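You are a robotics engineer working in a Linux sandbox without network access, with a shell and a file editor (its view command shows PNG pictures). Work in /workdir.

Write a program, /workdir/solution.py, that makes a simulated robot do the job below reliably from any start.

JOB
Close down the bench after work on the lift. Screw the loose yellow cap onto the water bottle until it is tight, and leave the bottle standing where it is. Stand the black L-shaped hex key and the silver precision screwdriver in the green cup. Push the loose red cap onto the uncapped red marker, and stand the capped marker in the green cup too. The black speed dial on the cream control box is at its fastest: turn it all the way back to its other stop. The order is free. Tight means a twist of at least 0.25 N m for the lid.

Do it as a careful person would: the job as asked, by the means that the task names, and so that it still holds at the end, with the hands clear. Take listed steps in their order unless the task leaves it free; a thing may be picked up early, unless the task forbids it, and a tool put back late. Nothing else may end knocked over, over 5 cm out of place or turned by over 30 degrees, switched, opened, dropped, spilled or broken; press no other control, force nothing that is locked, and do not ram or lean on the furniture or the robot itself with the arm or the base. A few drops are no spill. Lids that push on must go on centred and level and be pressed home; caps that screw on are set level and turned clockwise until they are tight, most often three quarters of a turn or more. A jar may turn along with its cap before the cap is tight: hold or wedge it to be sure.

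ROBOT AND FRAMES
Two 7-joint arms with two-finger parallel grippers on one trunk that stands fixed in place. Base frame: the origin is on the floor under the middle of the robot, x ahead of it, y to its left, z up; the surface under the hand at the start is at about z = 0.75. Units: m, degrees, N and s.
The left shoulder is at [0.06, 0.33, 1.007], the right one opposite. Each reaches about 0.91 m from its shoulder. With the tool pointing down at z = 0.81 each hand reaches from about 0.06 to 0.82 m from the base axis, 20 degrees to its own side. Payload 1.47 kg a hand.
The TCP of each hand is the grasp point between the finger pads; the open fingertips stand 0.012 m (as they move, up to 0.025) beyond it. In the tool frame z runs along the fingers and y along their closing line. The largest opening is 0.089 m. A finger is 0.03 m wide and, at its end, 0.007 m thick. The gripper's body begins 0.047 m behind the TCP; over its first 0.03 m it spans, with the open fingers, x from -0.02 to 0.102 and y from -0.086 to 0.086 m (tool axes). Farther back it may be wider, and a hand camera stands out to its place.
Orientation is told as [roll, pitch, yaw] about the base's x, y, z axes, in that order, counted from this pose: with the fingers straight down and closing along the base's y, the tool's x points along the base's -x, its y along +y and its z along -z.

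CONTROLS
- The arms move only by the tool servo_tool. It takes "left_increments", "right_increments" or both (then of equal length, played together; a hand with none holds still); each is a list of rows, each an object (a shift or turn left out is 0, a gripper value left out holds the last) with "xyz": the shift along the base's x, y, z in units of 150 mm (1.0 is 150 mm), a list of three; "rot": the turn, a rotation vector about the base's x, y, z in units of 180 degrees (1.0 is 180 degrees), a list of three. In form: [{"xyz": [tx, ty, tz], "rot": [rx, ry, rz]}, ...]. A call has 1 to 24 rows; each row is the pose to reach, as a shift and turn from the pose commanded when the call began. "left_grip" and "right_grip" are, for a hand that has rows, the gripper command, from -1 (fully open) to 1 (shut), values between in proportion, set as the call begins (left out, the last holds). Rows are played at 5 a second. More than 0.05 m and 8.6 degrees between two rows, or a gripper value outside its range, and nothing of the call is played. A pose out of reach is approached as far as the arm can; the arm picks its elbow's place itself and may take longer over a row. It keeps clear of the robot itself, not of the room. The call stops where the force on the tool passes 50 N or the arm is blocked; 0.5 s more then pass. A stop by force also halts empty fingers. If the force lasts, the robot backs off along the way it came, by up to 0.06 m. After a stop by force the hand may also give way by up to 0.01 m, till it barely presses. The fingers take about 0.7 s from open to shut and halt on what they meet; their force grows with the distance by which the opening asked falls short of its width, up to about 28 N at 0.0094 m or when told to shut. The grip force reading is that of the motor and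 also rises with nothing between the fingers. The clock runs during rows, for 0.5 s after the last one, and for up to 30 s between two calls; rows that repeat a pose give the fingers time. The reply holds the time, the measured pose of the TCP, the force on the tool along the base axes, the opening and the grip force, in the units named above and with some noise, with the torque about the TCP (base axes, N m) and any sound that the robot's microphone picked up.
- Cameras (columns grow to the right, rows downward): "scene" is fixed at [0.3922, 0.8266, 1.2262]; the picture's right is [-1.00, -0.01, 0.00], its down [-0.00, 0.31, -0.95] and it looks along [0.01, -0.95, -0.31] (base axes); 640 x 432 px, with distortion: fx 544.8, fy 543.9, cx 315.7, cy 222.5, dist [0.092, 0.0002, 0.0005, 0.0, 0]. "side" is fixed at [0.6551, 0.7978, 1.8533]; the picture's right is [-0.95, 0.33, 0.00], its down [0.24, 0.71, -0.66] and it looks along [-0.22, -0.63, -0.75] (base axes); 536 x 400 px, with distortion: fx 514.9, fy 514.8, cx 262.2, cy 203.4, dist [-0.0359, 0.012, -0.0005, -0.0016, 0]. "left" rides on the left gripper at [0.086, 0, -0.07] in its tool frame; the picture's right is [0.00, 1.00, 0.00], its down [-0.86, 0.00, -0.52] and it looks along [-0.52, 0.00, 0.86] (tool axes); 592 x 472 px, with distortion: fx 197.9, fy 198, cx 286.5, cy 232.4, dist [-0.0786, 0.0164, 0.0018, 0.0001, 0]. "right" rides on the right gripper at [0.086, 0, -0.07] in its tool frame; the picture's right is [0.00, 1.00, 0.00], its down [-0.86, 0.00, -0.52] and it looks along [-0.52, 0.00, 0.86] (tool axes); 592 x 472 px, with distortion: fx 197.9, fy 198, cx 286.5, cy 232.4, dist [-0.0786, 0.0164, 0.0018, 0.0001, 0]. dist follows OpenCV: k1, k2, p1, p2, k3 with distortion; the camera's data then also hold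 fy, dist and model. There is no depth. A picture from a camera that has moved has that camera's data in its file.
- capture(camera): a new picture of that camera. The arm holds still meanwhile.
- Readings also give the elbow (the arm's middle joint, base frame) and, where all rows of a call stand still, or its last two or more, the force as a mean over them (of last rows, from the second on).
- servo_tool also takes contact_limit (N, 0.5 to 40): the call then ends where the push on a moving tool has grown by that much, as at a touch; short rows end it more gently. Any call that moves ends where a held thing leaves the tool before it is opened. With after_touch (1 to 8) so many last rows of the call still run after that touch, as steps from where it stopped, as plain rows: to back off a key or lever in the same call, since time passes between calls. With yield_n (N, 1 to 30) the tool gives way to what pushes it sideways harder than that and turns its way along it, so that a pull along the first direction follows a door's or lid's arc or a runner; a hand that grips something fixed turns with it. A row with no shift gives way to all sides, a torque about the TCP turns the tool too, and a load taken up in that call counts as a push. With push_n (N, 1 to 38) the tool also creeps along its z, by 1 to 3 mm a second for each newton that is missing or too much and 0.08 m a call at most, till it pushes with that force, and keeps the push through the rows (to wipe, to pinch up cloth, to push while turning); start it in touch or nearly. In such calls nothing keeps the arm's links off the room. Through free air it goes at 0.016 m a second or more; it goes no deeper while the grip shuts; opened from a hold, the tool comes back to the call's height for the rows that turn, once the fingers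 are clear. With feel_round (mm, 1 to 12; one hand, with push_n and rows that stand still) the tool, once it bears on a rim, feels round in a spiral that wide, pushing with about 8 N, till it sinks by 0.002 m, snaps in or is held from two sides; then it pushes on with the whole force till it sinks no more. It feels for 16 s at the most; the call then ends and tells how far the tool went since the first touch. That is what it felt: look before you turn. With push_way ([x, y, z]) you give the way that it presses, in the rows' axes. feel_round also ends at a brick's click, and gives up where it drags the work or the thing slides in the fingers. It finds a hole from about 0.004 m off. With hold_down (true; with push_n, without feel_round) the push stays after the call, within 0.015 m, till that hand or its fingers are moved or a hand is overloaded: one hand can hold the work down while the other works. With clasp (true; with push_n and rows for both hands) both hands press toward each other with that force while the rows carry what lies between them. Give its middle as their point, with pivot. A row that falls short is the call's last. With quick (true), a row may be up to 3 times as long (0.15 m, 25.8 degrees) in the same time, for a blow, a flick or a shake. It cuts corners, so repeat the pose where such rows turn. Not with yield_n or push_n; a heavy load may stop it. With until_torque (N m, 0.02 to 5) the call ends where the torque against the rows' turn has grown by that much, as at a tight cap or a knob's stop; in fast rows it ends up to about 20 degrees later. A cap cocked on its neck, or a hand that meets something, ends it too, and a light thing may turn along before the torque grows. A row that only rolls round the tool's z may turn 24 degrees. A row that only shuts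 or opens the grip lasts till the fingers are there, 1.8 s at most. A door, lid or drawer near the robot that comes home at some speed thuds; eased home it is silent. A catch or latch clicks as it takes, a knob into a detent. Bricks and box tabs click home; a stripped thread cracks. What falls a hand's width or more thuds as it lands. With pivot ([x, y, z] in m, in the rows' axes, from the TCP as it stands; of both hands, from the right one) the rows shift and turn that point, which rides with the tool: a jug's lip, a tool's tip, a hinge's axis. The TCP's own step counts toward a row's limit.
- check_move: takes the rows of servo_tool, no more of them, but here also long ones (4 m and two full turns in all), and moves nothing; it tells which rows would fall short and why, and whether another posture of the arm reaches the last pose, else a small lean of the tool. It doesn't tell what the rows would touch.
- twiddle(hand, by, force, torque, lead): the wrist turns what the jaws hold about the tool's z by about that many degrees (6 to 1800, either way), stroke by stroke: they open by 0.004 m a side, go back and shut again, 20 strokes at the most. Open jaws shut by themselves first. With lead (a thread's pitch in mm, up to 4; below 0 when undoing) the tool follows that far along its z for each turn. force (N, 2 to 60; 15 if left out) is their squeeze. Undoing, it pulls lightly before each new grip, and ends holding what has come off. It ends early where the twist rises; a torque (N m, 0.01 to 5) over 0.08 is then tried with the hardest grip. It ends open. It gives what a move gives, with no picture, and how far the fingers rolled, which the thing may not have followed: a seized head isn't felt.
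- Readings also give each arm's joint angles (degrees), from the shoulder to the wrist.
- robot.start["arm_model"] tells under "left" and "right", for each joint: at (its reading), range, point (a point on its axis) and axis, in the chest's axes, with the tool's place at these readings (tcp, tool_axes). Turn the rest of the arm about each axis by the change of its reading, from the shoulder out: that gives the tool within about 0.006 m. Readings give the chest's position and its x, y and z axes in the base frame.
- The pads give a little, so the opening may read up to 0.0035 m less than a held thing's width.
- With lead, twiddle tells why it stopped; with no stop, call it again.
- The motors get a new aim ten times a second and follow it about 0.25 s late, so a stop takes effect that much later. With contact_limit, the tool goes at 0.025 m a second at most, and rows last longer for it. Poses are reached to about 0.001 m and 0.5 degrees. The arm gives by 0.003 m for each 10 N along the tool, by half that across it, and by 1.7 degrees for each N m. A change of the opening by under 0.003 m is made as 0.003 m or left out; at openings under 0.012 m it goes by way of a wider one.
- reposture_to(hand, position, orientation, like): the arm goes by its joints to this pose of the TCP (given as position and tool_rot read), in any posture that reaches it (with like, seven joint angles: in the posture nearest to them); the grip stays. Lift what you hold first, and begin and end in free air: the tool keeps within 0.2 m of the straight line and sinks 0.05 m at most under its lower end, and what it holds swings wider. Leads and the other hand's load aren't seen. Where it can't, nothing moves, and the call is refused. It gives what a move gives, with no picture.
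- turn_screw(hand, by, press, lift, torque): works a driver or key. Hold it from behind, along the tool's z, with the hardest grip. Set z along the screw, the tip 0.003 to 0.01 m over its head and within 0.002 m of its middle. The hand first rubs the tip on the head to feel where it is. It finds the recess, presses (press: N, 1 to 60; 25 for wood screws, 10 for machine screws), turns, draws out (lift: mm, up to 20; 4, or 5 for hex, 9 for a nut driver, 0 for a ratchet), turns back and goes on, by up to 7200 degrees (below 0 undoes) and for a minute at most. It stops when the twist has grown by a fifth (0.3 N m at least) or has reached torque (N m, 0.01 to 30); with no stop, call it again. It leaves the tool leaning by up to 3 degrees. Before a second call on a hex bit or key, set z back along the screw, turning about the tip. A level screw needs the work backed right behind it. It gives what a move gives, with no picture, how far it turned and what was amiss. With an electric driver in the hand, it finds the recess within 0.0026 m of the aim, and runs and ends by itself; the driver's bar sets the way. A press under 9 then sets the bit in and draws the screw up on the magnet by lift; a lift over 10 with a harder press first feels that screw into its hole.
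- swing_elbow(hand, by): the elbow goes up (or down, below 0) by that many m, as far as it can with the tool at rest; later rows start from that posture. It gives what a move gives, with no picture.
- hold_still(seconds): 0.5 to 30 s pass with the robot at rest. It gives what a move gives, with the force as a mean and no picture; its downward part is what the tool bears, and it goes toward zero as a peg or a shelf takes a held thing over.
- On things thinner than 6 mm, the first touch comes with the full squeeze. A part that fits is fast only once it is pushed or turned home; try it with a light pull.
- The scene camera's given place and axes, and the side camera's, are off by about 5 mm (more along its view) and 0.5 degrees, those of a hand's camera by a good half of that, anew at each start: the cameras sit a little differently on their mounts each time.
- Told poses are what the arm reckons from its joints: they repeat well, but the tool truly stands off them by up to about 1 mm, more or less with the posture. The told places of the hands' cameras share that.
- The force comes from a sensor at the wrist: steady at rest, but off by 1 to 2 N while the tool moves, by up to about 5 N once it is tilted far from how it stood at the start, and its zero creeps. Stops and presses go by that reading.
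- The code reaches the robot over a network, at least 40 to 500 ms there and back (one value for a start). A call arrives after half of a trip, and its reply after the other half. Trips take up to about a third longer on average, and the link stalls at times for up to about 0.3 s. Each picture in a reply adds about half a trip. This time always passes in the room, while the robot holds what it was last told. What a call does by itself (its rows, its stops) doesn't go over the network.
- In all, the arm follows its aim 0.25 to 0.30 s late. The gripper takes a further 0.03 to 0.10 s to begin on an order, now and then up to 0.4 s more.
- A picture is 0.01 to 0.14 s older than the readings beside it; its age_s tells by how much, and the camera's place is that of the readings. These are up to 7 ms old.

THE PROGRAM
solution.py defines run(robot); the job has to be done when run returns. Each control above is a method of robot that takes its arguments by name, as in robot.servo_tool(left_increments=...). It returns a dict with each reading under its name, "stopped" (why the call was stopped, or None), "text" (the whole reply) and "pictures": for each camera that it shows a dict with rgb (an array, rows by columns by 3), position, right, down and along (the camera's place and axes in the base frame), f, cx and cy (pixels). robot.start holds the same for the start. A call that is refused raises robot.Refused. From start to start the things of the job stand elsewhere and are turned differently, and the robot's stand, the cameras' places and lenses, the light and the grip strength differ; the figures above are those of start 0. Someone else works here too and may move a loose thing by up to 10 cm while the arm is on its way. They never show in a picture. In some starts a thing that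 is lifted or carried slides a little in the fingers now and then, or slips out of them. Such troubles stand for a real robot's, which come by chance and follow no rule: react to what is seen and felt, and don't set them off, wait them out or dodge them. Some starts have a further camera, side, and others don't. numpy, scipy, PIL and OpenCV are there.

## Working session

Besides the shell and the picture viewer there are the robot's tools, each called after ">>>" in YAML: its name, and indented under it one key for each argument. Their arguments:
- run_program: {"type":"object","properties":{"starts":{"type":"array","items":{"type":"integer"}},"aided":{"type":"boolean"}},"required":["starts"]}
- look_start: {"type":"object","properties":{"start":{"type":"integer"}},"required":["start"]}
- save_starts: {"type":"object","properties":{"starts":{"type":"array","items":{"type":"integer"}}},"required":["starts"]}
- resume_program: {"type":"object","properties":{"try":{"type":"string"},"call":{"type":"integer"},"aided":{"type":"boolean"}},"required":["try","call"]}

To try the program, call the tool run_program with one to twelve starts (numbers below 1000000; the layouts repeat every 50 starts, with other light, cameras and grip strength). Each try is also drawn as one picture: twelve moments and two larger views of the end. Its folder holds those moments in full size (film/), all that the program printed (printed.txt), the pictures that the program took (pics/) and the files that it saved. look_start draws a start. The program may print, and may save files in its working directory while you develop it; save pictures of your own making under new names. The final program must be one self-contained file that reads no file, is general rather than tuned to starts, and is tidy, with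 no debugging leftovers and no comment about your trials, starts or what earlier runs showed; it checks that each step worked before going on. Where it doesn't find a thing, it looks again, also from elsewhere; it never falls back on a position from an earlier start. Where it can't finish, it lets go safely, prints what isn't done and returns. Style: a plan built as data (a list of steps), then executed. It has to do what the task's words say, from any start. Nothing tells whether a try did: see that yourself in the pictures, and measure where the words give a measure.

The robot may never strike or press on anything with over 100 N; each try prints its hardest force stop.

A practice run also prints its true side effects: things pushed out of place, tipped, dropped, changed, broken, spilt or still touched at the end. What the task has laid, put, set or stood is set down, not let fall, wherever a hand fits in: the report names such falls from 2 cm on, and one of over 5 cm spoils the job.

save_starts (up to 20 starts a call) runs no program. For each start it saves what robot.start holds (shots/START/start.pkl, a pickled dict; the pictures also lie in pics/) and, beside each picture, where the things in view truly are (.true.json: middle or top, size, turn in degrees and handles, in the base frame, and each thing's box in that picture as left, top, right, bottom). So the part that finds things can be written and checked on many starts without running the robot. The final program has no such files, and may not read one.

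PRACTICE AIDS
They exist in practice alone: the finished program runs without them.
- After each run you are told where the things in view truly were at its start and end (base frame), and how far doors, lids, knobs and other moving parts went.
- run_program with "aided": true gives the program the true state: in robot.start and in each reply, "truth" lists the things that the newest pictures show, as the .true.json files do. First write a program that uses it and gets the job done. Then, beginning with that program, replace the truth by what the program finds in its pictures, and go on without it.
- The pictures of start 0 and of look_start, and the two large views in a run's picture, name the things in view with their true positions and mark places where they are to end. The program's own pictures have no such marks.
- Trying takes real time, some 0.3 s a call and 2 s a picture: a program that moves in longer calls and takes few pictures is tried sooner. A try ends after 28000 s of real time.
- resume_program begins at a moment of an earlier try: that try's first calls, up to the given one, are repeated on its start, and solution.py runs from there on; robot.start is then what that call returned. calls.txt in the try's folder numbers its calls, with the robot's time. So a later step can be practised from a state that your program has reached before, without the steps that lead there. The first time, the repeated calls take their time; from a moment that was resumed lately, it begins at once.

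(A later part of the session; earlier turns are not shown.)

```bash
cd /workdir && cat src/f_handling.py src/e_bench.py
```

```text
# ---------------------------------------------------------------- picking up and setting down

@dataclass
class Hold:
    """How a lying thing may be taken: the least, best and most of each measure."""
    along: tuple            # the place on its axis
    lean: tuple             # the fingers' lean toward its free end, degrees
    free_end: float         # 1 or -1: the way along its axis to the end that sticks out of the hand
    roll: float = 12.0


HOLDS = {
    "key": [Hold((0.077, 0.084, 0.087), (36.0, 47.0, 56.0), -1.0, roll=0.0),
            Hold((0.011, 0.012, 0.015), (36.0, 45.0, 52.0), 1.0, roll=0.0)],
    "screwdriver": [Hold((0.095, 0.109, 0.115), (15.0, 38.0, 50.0), -1.0)],
    "marker": [Hold((0.012, 0.036, 0.052), (-15.0, 10.0, 45.0), 1.0)],
    "capped marker": [Hold((0.008, 0.015, 0.024), (20.0, 42.0, 55.0), 1.0),
                      Hold((0.111, 0.12, 0.127), (20.0, 42.0, 55.0), -1.0)],
    "cap": [Hold((0.03, 0.037, 0.042), (15.0, 35.0, 55.0), -1.0)],
    "lid": [Hold((0.013, 0.014, 0.015), (50.0, 55.0, 58.0), -1.0, roll=0.0)],
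}
UPRIGHT_HOLDS = {"lid": (0.0055, 50.0), "cap": (0.023, 25.0)}       # the fingertips' height, the most lean
PLAY = 0.016                                                        # by which the fingers open wider than a thing
HOLLOW = 0.2                                                        # the least hollowness of an open end


def centred(grip):
    """The grip after the pads have brought the thing's axis into the plane between them."""
    axis, point = grip[:3, 2], at(grip, (0, 0, max(0.0, -grip[:3, 3] @ grip[:3, 2])))
    hinge = unit(np.cross(axis, axis * (1, 0, 1)) + 1e-12)
    return shifted(turned(grip, point, hinge, np.degrees(abs(np.arcsin(axis[1])))), -point[1] * Y)


def awkwardness(T):
    """How far a tool pose is from pointing down with its fingers side by side."""
    return T[2, 2] + 2 * abs(T[2, 1])


class Handler(Bench):
    """Takes things from the bench and sets them down on it."""

    def grasps(self, name, T, anyhow=False, count=500):
        """Tool poses that take the resting thing, and how well each agrees with its hold."""
        random = self.random
        if not SHAPES[name].has_heading(T):
            height, most = UPRIGHT_HOLDS[name]
            lean = random.uniform(-25, most, count) * (random.random(count) < 0.6)
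            if T[2, 2] < 0:
                lean, height = random.uniform(50, 58, count), height - 0.003
            poses = straddle(T[:3, 3], random.uniform(-180, 180, count), lean, 0.0, WIDTHS[name], TABLE + height)
            return poses, -0.05 * abs(lean)
        holds, length = HOLDS[name], np.ptp(SHAPES[name].outline[:, 2])
        if anyhow and length > 0.04:
            along = (0.012, 0.5 * length, min(length - 0.008, 0.11))
            lean = (0.0, 38.0 * (name == "key"), 52.0)
            holds = [Hold(along, lean, end, holds[0].roll) for end in (1.0, -1.0)]
        poses, merits = [], []
        for rank, hold in enumerate(holds):
            along, lean = random.triangular(*hold.along, count), random.uniform(hold.lean[0], hold.lean[2], count)
            roll = hold.roll * random.uniform(-1, 1, count) * (random.random(count) < 0.5)
            poses.append(straddle(T[:3, 3] + along[:, None] * T[:3, 2], bearing(hold.free_end * T[:3, 2]), lean, roll,
                                  WIDTHS[name] + PLAY, TABLE + (0.0018 if name == "key" else 0.003)))
            merits.append(-25 * abs(along - hold.along[1]) - 0.02 * abs(lean - hold.lean[1]) - 0.06 * abs(roll)
                          - 0.5 * rank)
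        return np.concatenate(poses), np.concatenate(merits)

    def choose_grasps(self, name, hands, suits, anyhow, failed):
        """Hands and grasps, the best first; suits tells how well a hand and grip serve what comes next."""
        T, choices = self.locate(name), []
        poses, merits = self.grasps(name, T, anyhow)
        for hand in hands:
            space = self.space(hand, [name, OTHER[hand]], WIDTHS[name] + PLAY)
            total = merits + space.merits(poses)
            best = best_first(total, 40)
            for k in best[np.isfinite(space.merits(shifted(poses[best], HOVER * Z)))][::3]:
                later = suits(hand, np.linalg.inv(poses[k]) @ T) if suits else 0.0
                choices.append((total[k] + later - failed.count(hand), hand, poses[k]))
        return [choice[1:] for choice in sorted(choices, key=lambda choice: -choice[0]) if np.isfinite(choice[0])]

    def hover_over(self, name, choices):
        """Takes a hand over the thing for one of the grasps; gives the hand and its grip, or None."""
        for hand in dict.fromkeys(hand for hand, _ in choices):
            self.make_way(OTHER[hand], self.things[name][:3, 3])
            grasps = np.array([grasp for h, grasp in choices if h == hand][:5])
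            k = self.go(hand, shifted(grasps, HOVER * Z), WIDTHS[name] + PLAY, lambda k: grasps[k][None])
            if k is not None:
                return hand, np.linalg.inv(grasps[k]) @ self.things[name]
        return None

    def close_in(self, hand, name, grip):
        """Lowers the open fingers round the thing, looking on the way; False if it is no longer there."""
        for height in (0.024, 0.0):
            last, views = self.things[name], [self.look(hand)]
            self.notice_changes(views, name)
            T = self.refit(name, views)
            if T is None or apart(name, last, T) > 0.015:
                return False
            grasp = T @ np.linalg.inv(grip)
            if self.space(hand, [name]).hand_gaps(grasp) < 0.001:
                return False
            self.line(hand, shifted(grasp, (self.rig.pose(hand) - grasp)[2, 3] * Z))
            self.line(hand, shifted(grasp, height * Z), step=0.005 if height else 0.003, contact_limit=4.0)
            if self.rig.pose(hand)[2, 3] > grasp[2, 3] + height + 0.003:
                return False
        return True

    def grip(self, hand, name):
        """Shuts the fingers on the thing between them; opens them again and gives False if they miss it."""
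        if name == "key":
            self.fingers(hand, 0.013)
            self.press(hand, -Z, 3.0, rows=8)
        self.fingers(hand, 0.0)
        if abs(self.rig.opening(hand) - WIDTHS[name]) > min(0.004, 0.4 * WIDTHS[name]):
            self.fingers(hand, WIDTHS[name] + PLAY)
            return False
        self.held[hand] = name, centred(np.linalg.inv(self.rig.pose(hand)) @ self.things.pop(name))
        return True

    def find_mouth(self, name, hands):
        """Looks at the ends of a fallen lid or cap, so that its pose has the open end at the origin."""
        shape, hollows = SHAPES[name], {}
        length, lies = shape.outline[:, 2].max(), shape.has_heading(self.locate(name))
        for height, way in ((0.0, -1.0), (length, 1.0)):
            end, outward = at(self.locate(name), height * Z), way * self.things[name][:3, 2]
            wanted = -unit(outward + 0.6 * Z)
            for hand in sorted(hands, key=lambda hand: -SIDE[hand] * end[1]) if outward[2] > -0.9 else []:
                self.make_way(OTHER[hand], end)
                view = self.watch(hand, end, (-20, 55), (0.06, 0.14), lambda sights: 12 * sights @ wanted)
                if view:
                    if self.refit(name, [view]) is not None and unit(view.camera[:3, 3] - end) @ outward > 0.4:
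                        hollows[way] = hollowness(view, self.things[name], height, WIDTHS[name] / 2)
                    break
        if not hollows or lies != shape.has_heading(self.locate(name)):
            raise Trouble(f"could not look at the ends of the {name}")
        if hollows.get(1.0, HOLLOW) > hollows.get(-1.0, HOLLOW):
            self.things[name] = end_for_end(shape, self.things[name])

    def take(self, name, hands, suits=None, anyhow=False, lift=HOVER):
        """Picks a thing up, first setting it right way up or in a better place if need be; gives the hand."""
        free, failed, moves = [hand for hand in HANDS if hand not in self.held], [], 0
        for _ in range(8):
            upset = name in self.fallen or SHAPES[name].has_heading(self.locate(name))
            if upset and name in UPRIGHT_HOLDS and not anyhow:
                self.find_mouth(name, free)
                upward = self.things[name][2, 2]
                if upward < (0.5 if name == "lid" else -0.5):
                    self.set_down(self.take(name, free, anyhow=True), SHAPES[name].rests[int(upward < -0.5)])
                    continue
            reached = self.hover_over(name, self.choose_grasps(name, hands, suits, anyhow, failed))
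            if reached is None and (anyhow or moves == 3):
                break
            if reached is None:
                moves += 1
                self.move_aside(name, free)
                continue
            hand, grip = reached
            taken = self.close_in(hand, name, grip) and self.grip(hand, name)
            self.shift(hand, (lift if taken else HOVER) * Z, step=0.02)
            if taken:
                return hand
            failed.append(hand)
        raise Trouble(f"found no way to pick up the {name}")

    def move_aside(self, name, hands):
        """Brings a thing to a better place. Upright fingers hold the thin key badly, so it is slid if it can be."""
        hand = self.take(name, hands, anyhow=True, lift=0.0015 if name == "key" else HOVER)
        if name != "key" or not self.slide(hand):
            self.set_down(hand)

    def good_places(self, hand, rests, costs=0.0):
        """The resting poses for the load that are roomy and from where it is easy to take again, the best first."""
        name, grip = self.held[hand]
        shape, opening = SHAPES[name], WIDTHS[name] + PLAY
        space = self.space(hand, [OTHER[hand]], opening)
        room = space.tree.query(apply(rests, shape.outline[::6]) + 0.02 * Z)[0].min(-1)
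        merits = (space.merits(rests @ np.linalg.inv(grip)) + 40 * np.minimum(room, 0.11) - costs
                  - 4 * ~lies_within(self.top, at(rests, shape.middle), 0.14))
        best = best_first(merits, 150)
        grasps, liking = self.grasps(name, rests[0], count=40)
        again = rests[best] @ np.linalg.inv(rests[0]) @ grasps[liking.argmax()]
        merits[best] += np.max([self.space(h, [name, OTHER[h]], opening, loaded=False).merits(again) for h in HANDS]
                               + [np.full(len(best), -3.0)], 0)
        return rests[best[best_first(merits[best], 30)]]

    def leave_at(self, hand, rest):
        """Lowers the load until it rests, lets go and looks where it is."""
        name, grip = self.held[hand]
        self.line(hand, shifted(rest @ np.linalg.inv(grip), -0.004 * Z), step=0.003, contact_limit=3.0)
        self.things[name] = rest
        self.release(hand, PLAY)
        self.shift(hand, HOVER * Z, step=0.02)
        self.refit(name, [self.look(hand)])

    def slide(self, hand):
        """Takes the load just over the bench to a better place nearby; False if there is no clear way to one."""
        name, grip = self.held[hand]
        start, T, space = self.rig.pose(hand), self.carried(hand), self.space(hand)
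        *shift, spin = self.random.uniform((-0.13, -0.13, 0.0, -100), (0.13, 0.13, 0.0, 100), (600, 4)).T
        rests = shifted(turned(T, start[:3, 3], Z, spin), np.transpose(shift) - 0.0015 * Z)
        for rest in self.good_places(hand, rests, 6 * np.linalg.norm(shift, axis=0) + 0.005 * abs(spin)):
            path = between(start, shifted(rest @ np.linalg.inv(grip), 0.0015 * Z), 0.012, 5.0)
            if (space.is_free(path, min(0.006, space.hand_gaps(start) - 0.001))
                    and space.passage(self.rig.joints(hand), path) is not None and self.rig.gets_through(hand, path)):
                self.play(hand, path)
                self.leave_at(hand, shifted(self.carried(hand), -0.0015 * Z))
                return True
        return False

    def set_down(self, hand, rest=None):
        """Lays the load on a free place in front of the robot."""
        name, grip = self.held[hand]
        shape, count = SHAPES[name], 600
        spins = turn(Z, np.arange(0, 360, 5.0) if shape.round else [0.0])
        rests = [T for rest in (shape.rests if rest is None else [rest]) for T in rest @ spins]
        rest = min(rests, key=lambda rest: awkwardness(rest @ np.linalg.inv(grip)))
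        moves = (pose(self.random.uniform((0.42, -0.35, 0.0), (0.62, 0.35, 0.0), (count, 3)))
                 @ turn(Z, self.random.uniform(-180, 180, count)))
        rests = self.good_places(hand, moves @ shifted(rest, -at(rest, shape.middle) * (1, 1, 0)))[:6]
        goals = rests @ np.linalg.inv(grip)
        if len(goals):
            self.make_way(OTHER[hand], goals[0, :3, 3])
        k = self.go(hand, shifted(goals, 0.04 * Z), onward=lambda k: goals[k][None])
        if k is None:
            raise Trouble(f"found no place to set down the {name}")
        self.notice_changes([self.look(hand)])
        self.leave_at(hand, rests[k])


# ---------------------------------------------------------------- what is where, and getting about

PARKED = {hand: tool((0.3, 0.52 * SIDE[hand], 1.08), 70.0 * SIDE[hand]) for hand in HANDS}
LOOKOUTS = [((0.42, 0.3, 1.05), 80.0), ((0.55, 0.16, 1.05), 10.0), ((0.36, 0.12, 1.05), 120.0),
            ((0.56, 0.4, 1.05), 30.0), ((0.33, 0.42, 1.05), -40.0), ((0.42, 0.1, 1.05), -30.0)]
HOVER = 0.07
TALL = ("bottle", "closed bottle", "cup")
WIDTHS = {"lid": 2 * LID_RADIUS, "cap": 2 * PEN_RADIUS, "marker": 2 * PEN_RADIUS, "capped marker": 2 * PEN_RADIUS,
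          "key": 2 * KEY_RADIUS, "screwdriver": 0.015}


def near(T, name, reach=0.14):
    x, y, _ = at(T, SHAPES[name].middle)
    return x - reach, x + reach, y - reach, y + reach


def apart(name, A, B):
    """How far the thing's outline lies apart between two of its poses."""
    return np.linalg.norm(apply(A, SHAPES[name].outline) - apply(B, SHAPES[name].outline), axis=1).max()


class Bench:
    """Keeps track of the things, looks at them and moves the hands among them."""

    def __init__(self, robot):
        self.rig, self.random = Rig(robot), np.random.default_rng(0)
        self.loose = ["cup", "box", "bottle", "marker", "lid", "cap", "screwdriver", "key"]
        self.things, self.in_cup, self.held, self.fallen = {}, {}, {}, set()
        self.top, self.clutter, self.earlier, self.wood = None, np.zeros((0, 3)), [], dict.fromkeys(HANDS, WOOD)
        self.first_pictures = {hand: [robot.start["pictures"][hand]] for hand in HANDS}
        self.mounts = {hand: np.linalg.inv(self.rig.pose(hand)) @ told_camera(self.first_pictures[hand][0])
                       for hand in HANDS}
        self.first_stances = [self.stance(hand, self.first_pictures[hand][0]) for hand in HANDS]

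    def carrier(self, name):
        return next((hand for hand, (load, _) in self.held.items() if load == name), None)

    def carried(self, hand):
        return self.rig.pose(hand) @ self.held[hand][1]

    def poses(self):
        """Where each thing is whose place is known."""
        in_cup = {name: self.things["cup"] @ T for name, T in self.in_cup.items() if "cup" in self.things}
        return {**self.things, **in_cup, **{name: self.carried(hand) for hand, (name, _) in self.held.items()}}

    def missing(self):
        return [name for name in self.loose if name not in self.poses() and name not in self.in_cup]

    def join(self, first, second, whole):
        """Notes that two things have become one."""
        self.loose = [name for name in self.loose if name not in (first, second)] + [whole]
        self.things.pop(second, None)
        if first in self.things:
            self.things[whole] = self.things.pop(first)

    # ---- looking

    def stance(self, hand, picture):
        """A picture with the pose of its hand, and the pieces of that hand and of the other arm."""
        own, other = ([apply(self.rig.pose(h), piece) for piece in gripper_outlines(self.rig.opening(h))]
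                      for h in (hand, OTHER[hand]))
        spheres = self.rig.spheres(OTHER[hand])
        other += [skin(sphere[None] * (1, 1, 1, 1.15), 40) for sphere in spheres[spheres[:, 3] > 0.02]]
        return hand, picture, self.rig.pose(hand), own, other

    def view(self, hand, picture, T, own, other):
        view = View(picture, T @ self.mounts[hand], self.wood[hand], other).hiding(before=own)
        view.cues()
        self.wood[hand] = view.wood
        if self.top is not None:
            view.back_with(self.top)
        return view

    def look(self, hand):
        return self.view(*self.stance(hand, self.rig.picture(hand)))

    def without_others(self, views, name=None, *beside):
        """The views without the robot and the known things, as far as they can hide or resemble the one named."""
        poses, cues, cleared = self.poses(), SHAPES[name].cues if name else (), []
        parts = [(part.cue, apply(T, part.outline)) for other, T in poses.items()
                 if other != name and other not in beside for part in SHAPES[other].parts]
        for view in views:
            far = view.depth(apply(poses[name], SHAPES[name].outline)).mean() if name in poses else np.inf
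            alike, before, behind = [], [], []
            for cue, piece in parts + [("", piece) for piece in view.other_arm]:
                (alike if cue in cues else behind if view.depth(piece).min() > far else before).append(piece)
            cleared.append(view.hiding(alike, before, behind))
        return cleared

    def refit(self, name, views, *beside):
        """Finds a thing again at or near its last place; forgets it if it is not there."""
        views, last = self.without_others(views, name, *beside), self.things.pop(name)
        T = search(name, views, self.top, self.earlier, near(last, name), last)
        if T is not None:
            self.things[name] = T
        return T

    def notice_changes(self, views, *but):
        """Follows any thing that the views show to have left its place."""
        for name, last in list(self.things.items()):
            shape = SHAPES[name]
            clear = [] if name in but else self.without_others(views, name)
            if (any(patch.shares.min() > 0.5 for patch in patches_of(shape, last, clear, 0.9))
                    and match_of(shape, last, clear, 1.6) < 0.6 * shape.least_match):
                T = search(name, clear, self.top, self.earlier, near(last, name), last)
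                self.things[name] = last if T is None else T

    def lookout_stances(self, lookout):
        (x, y, z), camera_side = lookout
        stances = []
        for hand in HANDS:
            goal = tool((x, y * SIDE[hand], z), camera_side * SIDE[hand])
            if hand not in self.held and self.go(hand, goal[None], FULL_OPEN) is not None:
                stances.append(self.stance(hand, self.rig.picture(hand)))
        return stances

    def first_views(self):
        """Looks over the bench, and learns from that how the cameras sit and where the bench ends."""
        stances = self.first_stances + self.lookout_stances(LOOKOUTS[0]) + self.lookout_stances(LOOKOUTS[1])
        for hand in HANDS:
            pictures = [picture for h, picture, *_ in stances if h == hand]
            self.mounts[hand] = find_mount(pictures, self.mounts[hand], self.rig.opening(hand))
        views = [self.view(*stance) for stance in stances]
        self.top = find_bench_top(self.without_others(views))
        for view in views:
            view.back_with(self.top)
        return views

    def survey(self):
        """Looks from one place after another until every loose thing is found."""
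        first = self.top is None
        views, lookouts = (self.first_views(), LOOKOUTS[2:]) if first else ([], LOOKOUTS)
        for lookout in [None] * first + lookouts:
            if lookout:
                views += [self.view(*stance) for stance in self.lookout_stances(lookout)]
                self.notice_changes(views[-2:])
            for name in self.missing() if views else []:
                T = search(name, self.without_others(views, name), self.top, self.earlier)
                if T is not None:
                    self.things[name] = T
            if not self.missing():
                break
        if first:
            views = self.without_others(views)
            self.clutter = np.concatenate([find_clutter(views), fence_of(self.top)])
            known = [piece for name, T in self.things.items() for piece in pieces_of(name, T)]
            self.earlier = [view.hiding(alike=known) for view in views[:6]] if not self.missing() else []

    def locate(self, name):
        if name not in self.things:
            self.survey()
        if name not in self.things:
            raise Trouble(f"the {name} is not to be seen")
        return self.things[name]

    def watch(self, hand, point, leans, distances, merit_of=None):
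        """A view of the point from this hand, or None; merit_of tells how good each direction of sight is."""
        sides, lean, distance = self.random.uniform(*np.transpose([(-180, 180), leans, distances]), (400, 3)).T
        poses = tool(point, sides, lean) @ pose(-distance[:, None] * Z)
        eyes = at(poses, self.mounts[hand][:3, 3])
        sights = unit(point - eyes)
        merits = self.space(hand).merits(poses, 0.03) - 8 * distance + (merit_of(sights) if merit_of else 0.0)
        tall = [self.rig.spheres(OTHER[hand])] + [moved_spheres(T, SHAPES[name].spheres[::20])
                                                  for name, T in self.things.items() if name in TALL]
        rays = np.pad(np.linspace(eyes, point, 8, axis=1)[:, :5], ((0, 0), (0, 0), (0, 1)))
        merits -= 4 * (least_gap(rays, np.concatenate(tall)) < 0.02)
        behind = point + sights * (TABLE - point[2]) / np.minimum(sights[:, 2:], -0.01)
        merits -= 3 * ~lies_within(self.top, behind, min(0.08, point[2] - TABLE))
        return None if self.go(hand, poses[best_first(merits, 6)], 0.06) is None else self.look(hand)

    def refit_load(self, hand, views, *beside):
        """Finds how the load really sits: it can have slid between the pads, or turned on them."""
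        name, grip = self.held[hand]
        shape, T, views = SHAPES[name], self.rig.pose(hand), self.without_others(views, name, *beside)
        pinch = pose((0, 0, fingertip(WIDTHS[name]) - 0.008))
        x, y, z = T[:3, :3].T

        def fit(slid):
            fitted = refine(shape, T @ slid, views, (0.002 * x, 0.0008 * y, 0.002 * z),
                            (0.008 * x, 0.05 * y, 0.008 * z), (np.linalg.inv(slid) @ pinch)[:3, 3])
            return match_of(shape, fitted, views), np.linalg.inv(T) @ fitted

        match, slid = fit(grip)
        if match < 0.8:
            slides = [pinch @ pose((dx, 0, dz)) @ turn(Y, angle) @ np.linalg.inv(pinch) @ grip
                      for dx, dz in ((0, 0), (-0.008, 0), (0.008, 0), (0, 0.008), (0, -0.008))
                      for angle in (0, -8, 8, -17, 17, -28, 28, -40, 40)]
            other = fit(max(slides, key=lambda slide: match_of(shape, T @ slide, views, 2.0)))
            match, slid = other if other[0] > match + 0.1 else (match, slid)
        if match > 0.7 * shape.least_match:
            self.held[hand] = name, slid
        return match

    # ---- moving

    def space(self, hand, leave_out=(), opening=None, loaded=True):
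        """What this hand has to keep clear of, but for the things or the other hand that are left out."""
        name, grip = self.held.get(hand, (None, None))
        base = np.r_[self.rig.arms[OTHER[hand]].shoulder, 0.0] + [(0, 0, 0, 0.155), (0, 0, -0.17, 0.1)]
        spheres = [moved_spheres(T, SHAPES[thing].spheres) for thing, T in self.poses().items()
                   if thing not in leave_out and thing != name]
        spheres += [base] + ([] if OTHER[hand] in leave_out else [self.rig.spheres(OTHER[hand])])
        load = None
        if name and loaded:
            load = moved_spheres(grip, SHAPES[name].spheres[::1 + len(SHAPES[name].spheres) // 60])
        return Space(self.rig.arms[hand], np.concatenate([skin(np.concatenate(spheres)), self.clutter]),
                     self.rig.opening(hand) if opening is None else opening, load)

    def check_loads(self):
        for hand, (name, _) in list(self.held.items()):
            if self.rig.opening(hand) < 0.45 * WIDTHS[name]:
                del self.held[hand]
                self.fallen.add(name)
                self.rig.call("hold_still", seconds=3.0)
                raise Trouble(f"the {name} slipped from the fingers")

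    def play(self, hand, path, opening=None, **options):
        """Moves a hand, and makes sure afterwards that neither hand has lost its load."""
        stopped = self.rig.play(hand, path, opening, **options)
        self.check_loads()
        return stopped

    def line(self, hand, goal, opening=None, step=0.04, **options):
        path = between(self.rig.pose(hand), goal, step)
        return self.play(hand, np.concatenate([path, path[-1:]]), opening, **options)

    def shift(self, hand, by, **options):
        return self.line(hand, shifted(self.rig.pose(hand), by), **options)

    def fingers(self, hand, opening):
        self.play(hand, self.rig.pose(hand)[None], opening)

    def release(self, hand, by=0.012):
        self.held.pop(hand, None)
        self.fingers(hand, self.rig.opening(hand) + by)

    def press(self, hand, way, force, rows=1, **options):
        self.play(hand, np.array([self.rig.pose(hand)] * rows), push_n=force, push_way=list(way), **options)

    def travel(self, hand, space, goal, onward, opening, most_drift):
        """Goes to the goal by rows, or with no most_drift by way of a swing aloft; False if there is no way."""
        start, posture = self.rig.pose(hand), self.rig.joints(hand)
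        if most_drift:
            path = space.route(start, posture, goal, onward, most_drift)
            if path is None or not self.rig.gets_through(hand, np.concatenate([path, onward])):
                return False
            stopped = self.play(hand, path, opening)
        else:
            legs = space.detour(start, posture, goal, onward)
            if legs is None or not self.rig.gets_through(hand, legs[0]):
                return False
            stopped = self.play(hand, legs[0], opening)
            swung = not stopped and self.rig.reposture(hand, legs[2][0], legs[1])
            self.check_loads()
            if not stopped and not (swung and self.rig.gets_through(hand, np.concatenate([legs[2], onward]))):
                return False
            stopped = stopped or self.play(hand, legs[2])
        shift, spin = difference(self.rig.pose(hand), goal)
        if stopped or np.linalg.norm(shift) > 0.008 or np.linalg.norm(spin) > 0.07:
            raise Trouble(f"the {hand} hand did not get through: {stopped or 'it fell short'}")
        return True

    def go(self, hand, goals, opening=None, onward=lambda k: np.zeros((0, 4, 4))):
        """Takes the hand to the first of the goals to which there is a way; gives its number, or None."""
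        space = self.space(hand, opening=opening)
        manners = [(np.pi,), (None,)] if hand in self.held else [(1.0, None), (np.pi,)]
        for drifts, k in itertools.product(manners, range(len(goals))):
            if any(self.travel(hand, space, goals[k], onward(k), opening, drift) for drift in drifts):
                return k
        return None

    def park(self, hand):
        if np.linalg.norm(difference(self.rig.pose(hand), PARKED[hand])[0]) > 0.1:
            self.go(hand, shifted(PARKED[hand], np.array([0 * Z, 0.08 * Z, 0.08 * X])))

    def make_way(self, hand, point):
        """Leaves room for the other hand to work at the point. A load stays low, and well over the bench."""
        if hand not in self.held:
            return self.park(hand)
        space, now = self.space(hand), self.rig.pose(hand)
        x, y, spin = self.random.uniform((0.36, -0.1, -180), (0.68, 0.52, 180), (700, 3)).T
        poses = pose(np.stack([x, y * SIDE[hand], 0 * x], -1)) @ turn(Z, spin) @ pose(rotation=now[:3, :3])
        poses = np.concatenate([now[None], shifted(poses, (TABLE + HOVER - space.lowest(poses))[:, None] * Z)])
        lane = np.pad(np.linspace(self.rig.arms[OTHER[hand]].shoulder, point, 8), ((0, 0), (0, 1)))
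        arm = np.concatenate([moved_spheres(poses, space.all), space.arm.link_spheres(space.arm.solve(poses)[0])], 1)
        room = least_gap(arm * (1, 1, 0, 1), lane * (1, 1, 0, 1))
        shift, spin = difference(now, poses)
        merits = (space.merits(poses, 0.03) + 40 * np.minimum(room, 0.2) - 3 * np.linalg.norm(shift, axis=1)
                  - 0.4 * np.linalg.norm(spin, axis=1) - 3 * ~lies_within(self.top, poses[:, :3, 3], 0.1))
        if room[0] < 0.18 and merits.argmax() > 0:
            self.go(hand, poses[best_first(merits, 4)])
```

```bash
cd /workdir && W=190 dev/L 029_start23 "^ *9[0-9] " 30; echo; W=190 dev/L 029_start24 "^ *2[0-9] " 50
```

```text
 94  178  close_in right key
 95  178  refit key at [417,140,753] err [0.5,-0.6,0.8] dyaw -0.6
 98  182  refit key at [418,140,753] err [0.6,-0.8,0.8] dyaw -0.7
102  189  . r 8 rows {push_n: 3,push_way: [-0,-0,-1]} -> [429.4,150.2,779] op 13.2 F [-1,-1.1,2.4] M [-0.03,-0.04,0.03] 
103  190  . r 1 rows {right_grip: 1.0} -> [429.4,150.6,778.9] op 5.9 F [-0.3,-0.3,2.3] M [0.02,-0.09,0.07] 
104  192  slide right
108  197  . r 1 rows {right_grip: 0.51} -> [318.9,122,773.4] op 22.1 F [-0.4,-0.3,-0.1] M [0.02,-0.05,0.04] None thud,thud []
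110  199  refit key None (true [0.834,-0.218,0.002])
110  199  survey
146  258  TROUBLE the key is not to be seen
146  258 recover
146  258 stand_in_cup key
146  258  survey
187  328  refit cup at [539,222,800] err [0.2,-0.4,0] tilt 0/0
187  328  in cup key sure -0.02 at [552,209,802] err [-282,427.2,800] tilt 6/180
187  328  in cup key sure -0.32 at [554,215,802] err [-279.9,432.5,799.5] tilt 3/180
187  328  take key
187  328  survey
227  392  TROUBLE the key is not to be seen
227  392 recover
227  392 stand_in_cup key
227  392  survey
268  464  refit cup at [539,222,800] err [0.4,-0.3,0] tilt 0/0
268  464  in cup key sure -0.05 at [545,206,802] err [-288.6,423.8,799.6] tilt 6/180
268  464  in cup key sure -0.24 at [543,219,797] err [-290.9,436.6,794.9] tilt 16/180
268  464  take key
268  464  survey
305  526  TROUBLE the key is not to be seen
305  526 recover
305  526 stand_in_cup key

 22  54  refit lid at [650,-149,756] err [-0.2,0.5,0.5] tilt 0/0
 25  59  . r 1 rows {right_grip: 1.0} -> [650.4,-149.1,780] op 31.7 F [0,0,0.1] M [0.01,-0.01,-0.01] 
 26  61  hold_bottle left
 28  65  . r 14 rows {} -> [552.4,-414,849.7] op 0.0 F [0.2,0.1,0.3] M [-0.01,0.04,-0.01] ST10 the held  []
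 29  68  TROUBLE the lid slipped from the fingers
 29  68 recover
 30  70 close_bottle
 30  70  survey
 37  81  take lid
 37  81  find_mouth lid
 42  90  refit lid at [578,-338,766] err [9.4,-7,10] dyaw 148.8
 42  90  hollowness -0.00
 46  98  refit lid at [561,-324,766] err [-8,7,10] dyaw -38.1
 46  98  hollowness 0.02
 46  98  mouth lid [-0.78,0.63,0] {name: lid,centre: [0.569,-0.331,0.756],size: [0.032,0.032,0.013],yaw: -91,tilt: 0,foot_top_z: [0.75,0.763]}
 46  98  take lid
 46  98  TROUBLE found no way to pick up the lid
 46  98 recover
 46  98 close_bottle
 46  98  take lid
 46  98  find_mouth lid
 50  107  refit lid at [576,-337,766] err [6.7,-6.3,10] dyaw 155.7
 50  107  hollowness -0.42
 54  116  refit lid at [559,-327,766] err [-9.9,4.2,10] dyaw 167.0
 54  116  hollowness -0.14
 54  116  mouth lid [0.97,-0.24,0] {name: lid,centre: [0.569,-0.331,0.756],size: [0.032,0.032,0.013],yaw: -91,tilt: 0,foot_top_z: [0.75,0.763]}
 54  116  take lid
 54  116  TROUBLE found no way to pick up the lid
 54  116 recover
 54  116 close_bottle
 54  116  take lid
 54  116  find_mouth lid
 57  121  refit lid at [560,-327,766] err [-9.3,3.6,10] dyaw -18.9
 57  121  hollowness -0.04
 61  128  refit lid at [578,-333,766] err [9.1,-2.5,10] dyaw 172.9
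 61  128  hollowness -0.01
 61  128  mouth lid [0.99,-0.14,0] {name: lid,centre: [0.569,-0.331,0.756],size: [0.032,0.032,0.013],yaw: -91,tilt: 0,foot_top_z: [0.75,0.763]}
 61  128  take lid
 61  128  TROUBLE found no way to pick up the lid
 61  128 recover
 61  128 let_go
 61  128 turn_dial
 66  140  refit box at [743,45,804] err [0.6,-2.3,-0] head 5.7 dialyaw 70.0
 66  140  dial True -36.0
 70  150  . l 21 rows {until_torque: 0.3} -> [744.8,52.7,831.5] op 11.6 F [0,0,-0.5] M [0.02,-0.01,0.02] ST21 the torqu click []
 74  153  refit box at [741,45,804] err [0.1,-2.7,-0] head 5.3 dialyaw -0.0
 74  153  dial True 34.0
 74  153 stand_in_cup key
 74  153  take key
 79  171  close_in right key
```

```bash
cd /workdir && cat src/d_motion.py dev/debug.py
```

```text
# ---------------------------------------------------------------- the robot's controls

def rows_of(shifts, spins):
    return [{"xyz": (shift / 0.15).tolist(), "rot": (spin / np.pi).tolist()} for shift, spin in zip(shifts, spins)]


class Rig:
    """The robot's controls and readings, in terms of poses."""

    def __init__(self, robot):
        self.robot, self.state, self.heard = robot, dict(robot.start), ""
        self.arms = {hand: Arm(robot.start, hand) for hand in HANDS}

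    def call(self, name, **arguments):
        try:
            reply = getattr(self.robot, name)(**arguments)
        except self.robot.Refused as refusal:
            raise Trouble(f"{name} was refused: {refusal}") from None
        self.state.update(reply)
        self.heard += str(reply.get("heard", ""))
        return reply

    def pose(self, hand):
        return reading_to_pose(self.state[hand + "_position"], self.state[hand + "_tool_rot"])

    def joints(self, hand):
        return np.radians(self.state[hand + "_joint angles"])

    def opening(self, hand):
        return self.state[hand + "_opening"]

    def force(self, hand):
        return np.array(self.state[hand + "_ft_force"])

    def moment(self, hand):
        return np.array(self.state[hand + "_moment"])

    def picture(self, hand):
        return self.call("capture", camera=hand)["pictures"][hand]

    def play(self, hand, path, opening=None, **options):
        """Plays the poses as rows, and tells why if it was stopped on the way."""
        if opening is not None:
            options[hand + "_grip"] = float(np.clip(1 - 2 * opening / FULL_OPEN, -1, 1))
        base = self.pose(hand)
        for first in range(0, len(path), 24):
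            poses = path[first:first + 24]
            options[hand + "_increments"] = rows_of(*difference(base, poses))
            reply = self.call("servo_tool", **options)
            stopped = reply["stopped"] or next((note for note in reply if "leant on something" in note), "")
            if stopped:
                return stopped
            base = poses[-1]
        return ""

    def gets_through(self, hand, path):
        """Whether the robot itself finds that the arm can follow the path."""
        shifts, spins = difference(self.pose(hand), path)
        for k in range(1, len(path)):
            spins[k] += 2 * np.pi * unit(spins[k]) * np.round((spins[k - 1] - spins[k]) @ unit(spins[k]) / (2 * np.pi))
        picks = np.linspace(len(path) - 1, 0, min(len(path), 24)).astype(int)[::-1]
        reply = self.call("check_move", **{hand + "_increments": rows_of(shifts[picks], spins[picks])})
        return hand + " hand would fall short" not in reply

    def reposture(self, hand, T, posture):
        """Swings the arm into the posture; False if the robot finds no way there."""
        position, orientation = pose_to_reading(T)
        try:
            return not self.call("reposture_to", hand=hand, position=position, orientation=orientation,
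                                 like=np.degrees(posture).tolist())["stopped"]
        except Trouble:
            return False

    def spheres(self, hand):
        """Spheres that fill the arm and its hand."""
        return np.concatenate([moved_spheres(self.pose(hand), gripper_spheres(self.opening(hand))),
                               self.arms[hand].link_spheres(self.joints(hand)[None])[0]])


# ---------------------------------------------------------------- keeping clear

ALOFT = 1.15            # from this height of the TCP on, an arm may swing freely over all that is on the bench


def skin(spheres, count=120):
    """Points all over the spheres; one without a radius is a point."""
    height = np.linspace(-1, 1, count)[:, None]
    ball = heading(137.508 * np.arange(count)) * np.sqrt(1 - height ** 2) + height * Z
    thick = spheres[spheres[:, 3] > 0]
    skins = thick[:, None, :3] + thick[:, None, 3:] * ball
    return np.concatenate([spheres[spheres[:, 3] == 0, :3], skins.reshape(-1, 3)])


def least_gap(first, second):
    """The least gap between two sets of spheres, for each pair of stacked sets."""
    distance = np.linalg.norm(first[..., :, None, :3] - second[..., None, :, :3], axis=-1)
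    return (distance - first[..., :, None, 3] - second[..., None, :, 3]).min((-1, -2))


class Space:
    """What one arm has to keep clear of, with its fingers at some opening and maybe a load between them."""

    def __init__(self, arm, obstacles, opening, load=None):
        self.arm, self.tree = arm, cKDTree(obstacles, balanced_tree=False)
        self.hand = gripper_spheres(opening)
        self.body = self.hand[self.hand[:, 3] > 0.01]
        self.all = self.hand if load is None else np.concatenate([self.hand, load])

    def gaps(self, spheres):
        distance = self.tree.query(spheres[..., :3], distance_upper_bound=0.12)[0]
        return np.minimum(distance - spheres[..., 3], 0.04).min(-1)

    def hand_gaps(self, poses):
        """The gap round the hand and its load; fingers and load may reach down to the bench."""
        body = moved_spheres(poses, self.body)
        over_bench = body[..., 2] - body[..., 3] - TABLE
        from_base = np.linalg.norm(body[..., :2] - self.arm.shoulder[:2], axis=-1) - body[..., 3] - 0.09
        return np.minimum(self.gaps(moved_spheres(poses, self.all)), np.minimum(over_bench, from_base).min(-1))

    def link_gaps(self, postures):
        links = self.arm.link_spheres(postures)
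        return np.minimum(self.gaps(links), (links[..., 2] - links[..., 3]).min(-1) - TABLE)

    def lowest(self, poses):
        spheres = moved_spheres(poses, self.all)
        return (spheres[..., 2] - spheres[..., 3]).min(-1)

    def merits(self, poses, need=0.004):
        """How roomy and comfortable each pose is for the arm; minus infinity where it can't be used."""
        merits, gaps = np.full(len(poses), -np.inf), self.hand_gaps(poses)
        free = np.flatnonzero(gaps > need)
        if len(free):
            postures, comfort = self.arm.solve(poses[free])
            usable = (comfort > 0) & (self.link_gaps(postures) > 0.015)
            merits[free[usable]] = (120 * np.minimum(gaps[free], 0.014) + 3 * np.minimum(comfort, 0.35))[usable]
        return merits

    def is_free(self, path, need):
        fine = [between(A, B, 0.012, 4.0) for A, B in zip(path, path[1:])]
        return self.hand_gaps(np.concatenate([path, *fine])).min() >= need

    def passage(self, posture, *paths):
        """The arm's postures along the paths, or None if it would not get through or its links would touch."""
        postures = self.arm.follow(posture, np.concatenate(paths))
        need = min(0.01, self.link_gaps(posture[None])[0] - 0.003)
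        return postures if postures is not None and self.link_gaps(postures).min() > need else None

    def joint_path(self, start, end):
        """Rows that take the arm evenly by its joints from one posture to another."""
        poses = self.arm.forward(np.linspace(start, end, 300))[0]
        shift, spin = difference(poses[:-1], poses[1:])
        length = np.cumsum(np.maximum(np.linalg.norm(shift, axis=1) / 0.04, np.linalg.norm(spin, axis=1) / 0.125))
        marks = np.linspace(0, length[-1], 2 + int(length[-1]))[1:]
        return poses[1 + np.minimum(np.searchsorted(length, marks), len(length) - 1)]

    def route(self, start, posture, goal, onward, most_drift):
        """Rows up, across and down to the goal, from where the arm can go onward; None if there are none.

        The servo lets the elbow drift round on the way; it may end that far (radians) from its top.
        """
        def raised(T, level, pull):
            rise = max(0.0, level - self.lowest(T))
            return shifted(T, rise * Z + min(pull, rise) * unit((self.arm.shoulder - T[:3, 3]) * (1, 1, 0)))

        ends = self.hand_gaps(np.array([start, goal]))
        needs, floor = np.minimum(ends - 0.002, 0.004), min(self.lowest(start), self.lowest(goal)) - 0.01
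        across = 0.02 if len(self.all) == len(self.hand) else 0.03
        for level, pull in [(0.0, 0.0), *itertools.product((0.82, 0.9, 1.0, 1.06, 1.14), (0.0, 0.1))]:
            up, over = raised(start, level, pull), raised(goal, level, pull)
            rise, fall = between(start, up), between(over, goal)
            if not (self.is_free(np.array([start, up]), needs[0]) and self.is_free(np.array([over, goal]), needs[1])):
                continue
            risen, (wanted, comfort) = self.arm.follow(posture, rise), self.arm.solve(over[None])
            if risen is None or comfort[0] < -0.1:
                continue
            short = np.linalg.norm(difference(up, over)[0]) < 0.04
            need = min(across, self.hand_gaps(np.array([up, over])).min() - 0.002) if short else across
            for middle in (between(up, over), self.joint_path(risen[-1], wanted[0])):
                if self.lowest(middle).min() < floor or not self.is_free(np.array([up, *middle]), max(need, 0.002)):
                    continue
                path = np.array([*rise, up, *middle, over, *fall, goal])
                postures = self.passage(posture, path, onward)
                arrived = None if postures is None else postures[len(path) - 1]
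                if arrived is not None and self.arm.comfort(arrived) > -0.03 and abs(arrived[2]) < most_drift:
                    return path
        return None

    def way_aloft(self, T, posture):
        """Rows from T to where the arm may swing freely, and its posture there; None if there are none."""
        need, inward = min(self.hand_gaps(T) - 0.002, 0.004), (self.arm.shoulder - T[:3, 3]) * (1, 1, 0)
        height = ALOFT + max(0.0, np.linalg.norm(self.all[len(self.hand):, :3], axis=1).max(initial=0.0) - 0.11)
        upright = Rotation.align_vectors([-Z], [T[:3, 2]])[0].as_rotvec()
        for first, pull, part in itertools.product((0.08, 0.2, 0.02), (0.0, 0.5, 1.0), (0.0, 0.5, 1.0)):
            low = shifted(T, first * Z)
            place = low[:3, 3] + pull * (inward - 0.4 * unit(inward)) + max(0.0, height - low[2, 3]) * Z
            high = pose(place, Rotation.from_rotvec(part * upright).as_matrix() @ T[:3, :3])
            path = np.array([T, *between(T, low), *between(low, high)])
            if self.is_free(path, need) and self.is_free(between(low, high)[-2:], 0.035):
                postures = self.passage(posture, path)
                if postures is not None:
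                    return path, postures[-1]
        return None

    def detour(self, start, posture, goal, onward):
        """Rows aloft, a posture to swing into there, and rows from it down to the goal; None if there are none."""
        wanted, comfort = self.arm.solve(goal[None])
        if comfort[0] > -0.03 and self.passage(wanted[0], goal[None], onward) is not None:
            down = self.way_aloft(goal, wanted[0])
            up = down and self.way_aloft(start, posture)
            if up:
                return up[0], down[1], down[0][::-1]
        return None


def best_first(merits, count):
    order = np.argsort(-merits)[:count]
    return order[np.isfinite(merits[order])]


def straddle(point, camera_side, lean, roll, opening, gap):
    """Tool poses with the fingers astride a level bar through the point, their lowest corner at the height gap.

    The bar runs toward camera_side; the fingers lean along it and roll round it.
    """
    camera_side, lean, roll = np.broadcast_arrays(camera_side, lean, roll)
    upright = turn(Z, camera_side) @ turn(X, roll)
    T = upright @ tool((0, 0, 0), 0.0, lean)
    anchor = np.stack([-0.015 * np.clip(lean / 15, -1, 1), 0 * lean, 0 * lean + fingertip(opening)], -1)
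    T = shifted(T, point - (T[..., :3, :3] @ anchor[..., None])[..., 0])
    lowest = apply(T, finger_corners(opening))[..., 2].min(-1)
    return shifted(T, upright[..., :3, 2] * ((gap - lowest) / upright[..., 2, 2])[..., None])


# ================================================================ DEV ONLY
import pickle as _pk, time as _time, functools as _ft, traceback as _tb
_D = dict(n=0, truth={}, job=None, depth=0, t0=_time.time(), ncall=0, pend=[])
_TN = {'cup': 'plastic cup', 'bottle': 'water bottle', 'closed bottle': 'water bottle', 'box': 'speed dial', 'lid': 'lid',
       'marker': 'permanent marker', 'capped marker': 'permanent marker', 'cap': 'marker cap',
       'screwdriver': 'precision screwdriver', 'key': 'hex key'}
_log = open('log.txt', 'w')
def _p(*a):
    j = _D['job']; t = j.rig.state.get('t', 0) if j else 0
    print('%3d %5.0f' % (_D['ncall'], t), ' ' * _D['depth'] + ' '.join(str(x) for x in a), file=_log, flush=True)
def _r(v, k=1000, d=1): return np.round(np.asarray(v, float) * k, d).tolist()
def _centre(name, T):
    if name == 'box': return at(T, (0, -0.0027, 0.054))
    if name == 'capped marker': return at(T, (0, 0, 0.059))
    if name == 'screwdriver': return at(T, (0, 0, 0.0865))
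    if name in ('bottle', 'closed bottle'): return at(T, (0, 0, 0.1065))
    return at(T, SHAPES[name].middle)
def _err(name, T):
    t = _D['truth'].get(_TN[name])
    if T is None: return 'None (true %s)' % (t and t['centre'])
    s = 'at %s' % _r(_centre(name, T), 1000, 0)
    if t:
        s += ' err %s' % _r(_centre(name, T) - t['centre'])
        if name == 'box': s += ' head %.1f dialyaw %s' % (bearing(T[:3, 0]), t.get('now'))
        elif SHAPES[name].has_heading(T) and abs(T[2, 2]) < 0.3:
            s += ' dyaw %.1f' % ((bearing(T[:3, 2]) - t['yaw'] - {'key': 180, 'screwdriver': 0}.get(name, 90) + 180) % 360 - 180)
        else: s += ' tilt %.0f/%s' % (np.degrees(np.arccos(min(1, abs(T[2, 2])))), t.get('tilt'))
    return s
def _flush():
    j = _D['job']
    for n, view in _D['pend']:
        im = cv2.resize(view.rgb.astype(np.uint8)[..., ::-1], None, fx=2, fy=2, interpolation=cv2.INTER_CUBIC)
        for name, T in j.poses().items():
            for piece in pieces_of(name, T):
                if view.depth(piece).min() > 0.01:
                    h = cv2.convexHull(np.round(np.clip(view.project(piece) * 2 + 0.5, -4000, 4000) * 16).astype(np.int32))
                    cv2.polylines(im, [h], True, (255, 0, 255), 1, cv2.LINE_AA, 4)
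        cv2.imwrite('o%03d.jpg' % n, im, [cv2.IMWRITE_JPEG_QUALITY, 85])
    _D['pend'] = []
_call = Rig.call
def _call2(self, name, **k):
    if name != 'capture' and _D['job'] and _D['pend']: _flush()
    before = {h: self.pose(h) for h in HANDS}
    _D['ncall'] += 1
    try: r = _call(self, name, **k)
    except Trouble as e:
        _p('  . REFUSED', e, k.get('hand') and (np.degrees(self.joints(k['hand'])).round().tolist(), np.round(k['like']).tolist(), _r(self.pose(k['hand'])[:3, 3], 1000, 0), _r(k['position'], 1000, 0))); raise
    for t in r.get('truth', []) if name == 'capture' else []: _D['truth'][t['name']] = t
    if name == 'servo_tool':
        h = 'left' if 'left_increments' in k else 'right'
        opts = {a: b for a, b in k.items() if 'increments' not in a}
        for a in r:
            if 'leant' in a: _p('LEANT', a)
        if r['stopped'] or r.get('heard') or 'out of reach' in r['text'] or set(opts) - {'contact_limit', h + '_grip'} or opts.get(h + '_grip') == 1:
            _p('  .', h[0], len(k[h + '_increments']), 'rows', {a: np.round(b, 2).tolist() for a, b in opts.items()}, '->', _r(self.pose(h)[:3, 3]), 'op', _r(self.opening(h)),
               'F', r[h + '_ft_force'], 'M', r[h + '_moment'], str(r['stopped'])[:40], r.get('heard', ''), [str(v)[:110] for a, v in r.items() if 'out of reach' in a])
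    if name == 'check_move' and any('fall short' in a for a in r): _p('  . check', r['text'][:130])
    if name == 'reposture_to': _p('  . repost', k['hand'][0], r['stopped'], np.round(np.degrees(self.joints(k['hand'])) - k['like']).tolist())
    return r
Rig.call = _call2
def _wrap(cls, name, after=None, enter=True):
    f = getattr(cls, name)
    def w(s, *a, **k):
        _D['job'] = s
        if enter: _p(name, *[x for x in a if isinstance(x, (str, float))])
        _D['depth'] += enter
        try: r = f(s, *a, **k)
        except Trouble as e:
            if enter and not hasattr(e, 'told'): e.told = _p('TROUBLE', e)
            raise
        except Exception as e:
            if not hasattr(e, 'told'): e.told = _p('CRASH', _tb.format_exc()[-1200:])
            raise
        finally: _D['depth'] -= enter
        if after: after(s, r, *a)
        return r
    setattr(cls, name, w)
_stance = Bench.stance
def _stance2(s, hand, picture):
    r = _stance(s, hand, picture); n = picture['n'] = _D['ncall'] + (900 if _D['ncall'] == 0 and hand == 'right' else 0)
    d = {k: v for k, v in s.__dict__.items() if k not in ('rig', 'first_pictures', 'first_stances', 'spots', 'earlier')}
    _pk.dump(dict(job=d, state={k: v for k, v in s.rig.state.items() if k not in ('pictures', 'text')}, stance=r, truth=dict(_D['truth'])), open('s%03d.pkl' % n, 'wb'))
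    return r
Bench.stance = _stance2
_wrap(Bench, 'view', lambda s, v, h, p, *a: _D['pend'].append((p['n'], v)), False)
def _after_survey(s, r):
    for n in s.loose: _p('  found', n, _err(n, s.poses().get(n)))
    _p('  clutter', len(s.clutter), 'top', np.round(s.top, 2).tolist()); _pk.dump(s.clutter, open('clutter.pkl', 'wb'))
_wrap(Bench, 'survey', _after_survey)
_wrap(Bench, 'refit', lambda s, r, n, *v: _p('refit', n, _err(n, r)), False)
_wrap(Job, 'refit_bottle', lambda s, r, v: _p('neck', _err('bottle', r)), False)
_wrap(Bench, 'refit_load', lambda s, r, h, *a: _p('load', s.held[h][0], 'match %.2f' % r, _err(s.held[h][0], s.carried(h)), 'grip', _r(s.held[h][1][:3, 3]), _r(s.held[h][1][:3, 2], 1, 2)), False)
_wrap(Bench, 'go', lambda s, r, h, g, *a: r is None and _p('NO ROUTE', h, len(g)), False)
_wrap(Job, 'read_dial', lambda s, r, h: _p('dial', r, s.dial), False)
_wrap(Job, 'find_in_cup', lambda s, r, n, *a: _p('in cup', n, 'sure %.2f' % r[0], _err(n, s.things['cup'] @ r[1])), False)
_wrap(Job, 'cap_gap', lambda s, r, *a: _p('gap %.1f' % (1e3 * r)), False)
_wrap(Job, 'lid_on_neck', lambda s, r: _p('lid on neck', _err('lid', r)), False)
_wrap(Job, 'sits_well', lambda s, r, T: _p('sits', r, _r(T[:3, 3] - s.things['bottle'][:3, 3]), 'tilt %.1f' % np.degrees(np.arccos(min(1, T[2, 2])))), False)
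_wrap(Job, 'turn_lid', lambda s, r, h, a: _p('turned', r, round(s.lid_turn), 'twist %.2f' % (s.rig.moment(h)[2] - a)), False)
_wrap(Job, 'find_mouth', lambda s, r, n, h: _p('mouth', n, _r(s.things[n][:3, 2], 1, 2), _D['truth'].get(_TN[n])))
_hol = hollowness
def hollowness(*a):
    r = _hol(*a); _p('hollowness %.2f' % r); return r
_wrap(Job, 'look_at_cap', lambda s, r, *a: _p('cap in marker frame', _r((np.linalg.inv(r[0]) @ r[1])[:3, 3]), _r((np.linalg.inv(r[0]) @ r[1])[:3, 2], 1, 3)), False)
for _n in ('take', 'close_in', 'set_down', 'slide', 'close_bottle', 'hold_bottle', 'seat_lid', 'grip_lid', 'lift_lid', 'turn_dial', 'cap_marker', 'push_cap', 'keep_capped_marker',
           'stand_in_cup', 'aim_over_cup', 'check_in_cup', 'recover', 'let_go', 'withdraw'):
    if hasattr(Job, _n): _wrap(Job, _n)
_run = run
def run(robot):
    try: _run(robot)
    except Exception:
        _p(_tb.format_exc()); print(_tb.format_exc()[-900:])
    _flush(); _p('END wall %.0f cpu %.0f' % (_time.time() - _D['t0'], _time.process_time()))
```

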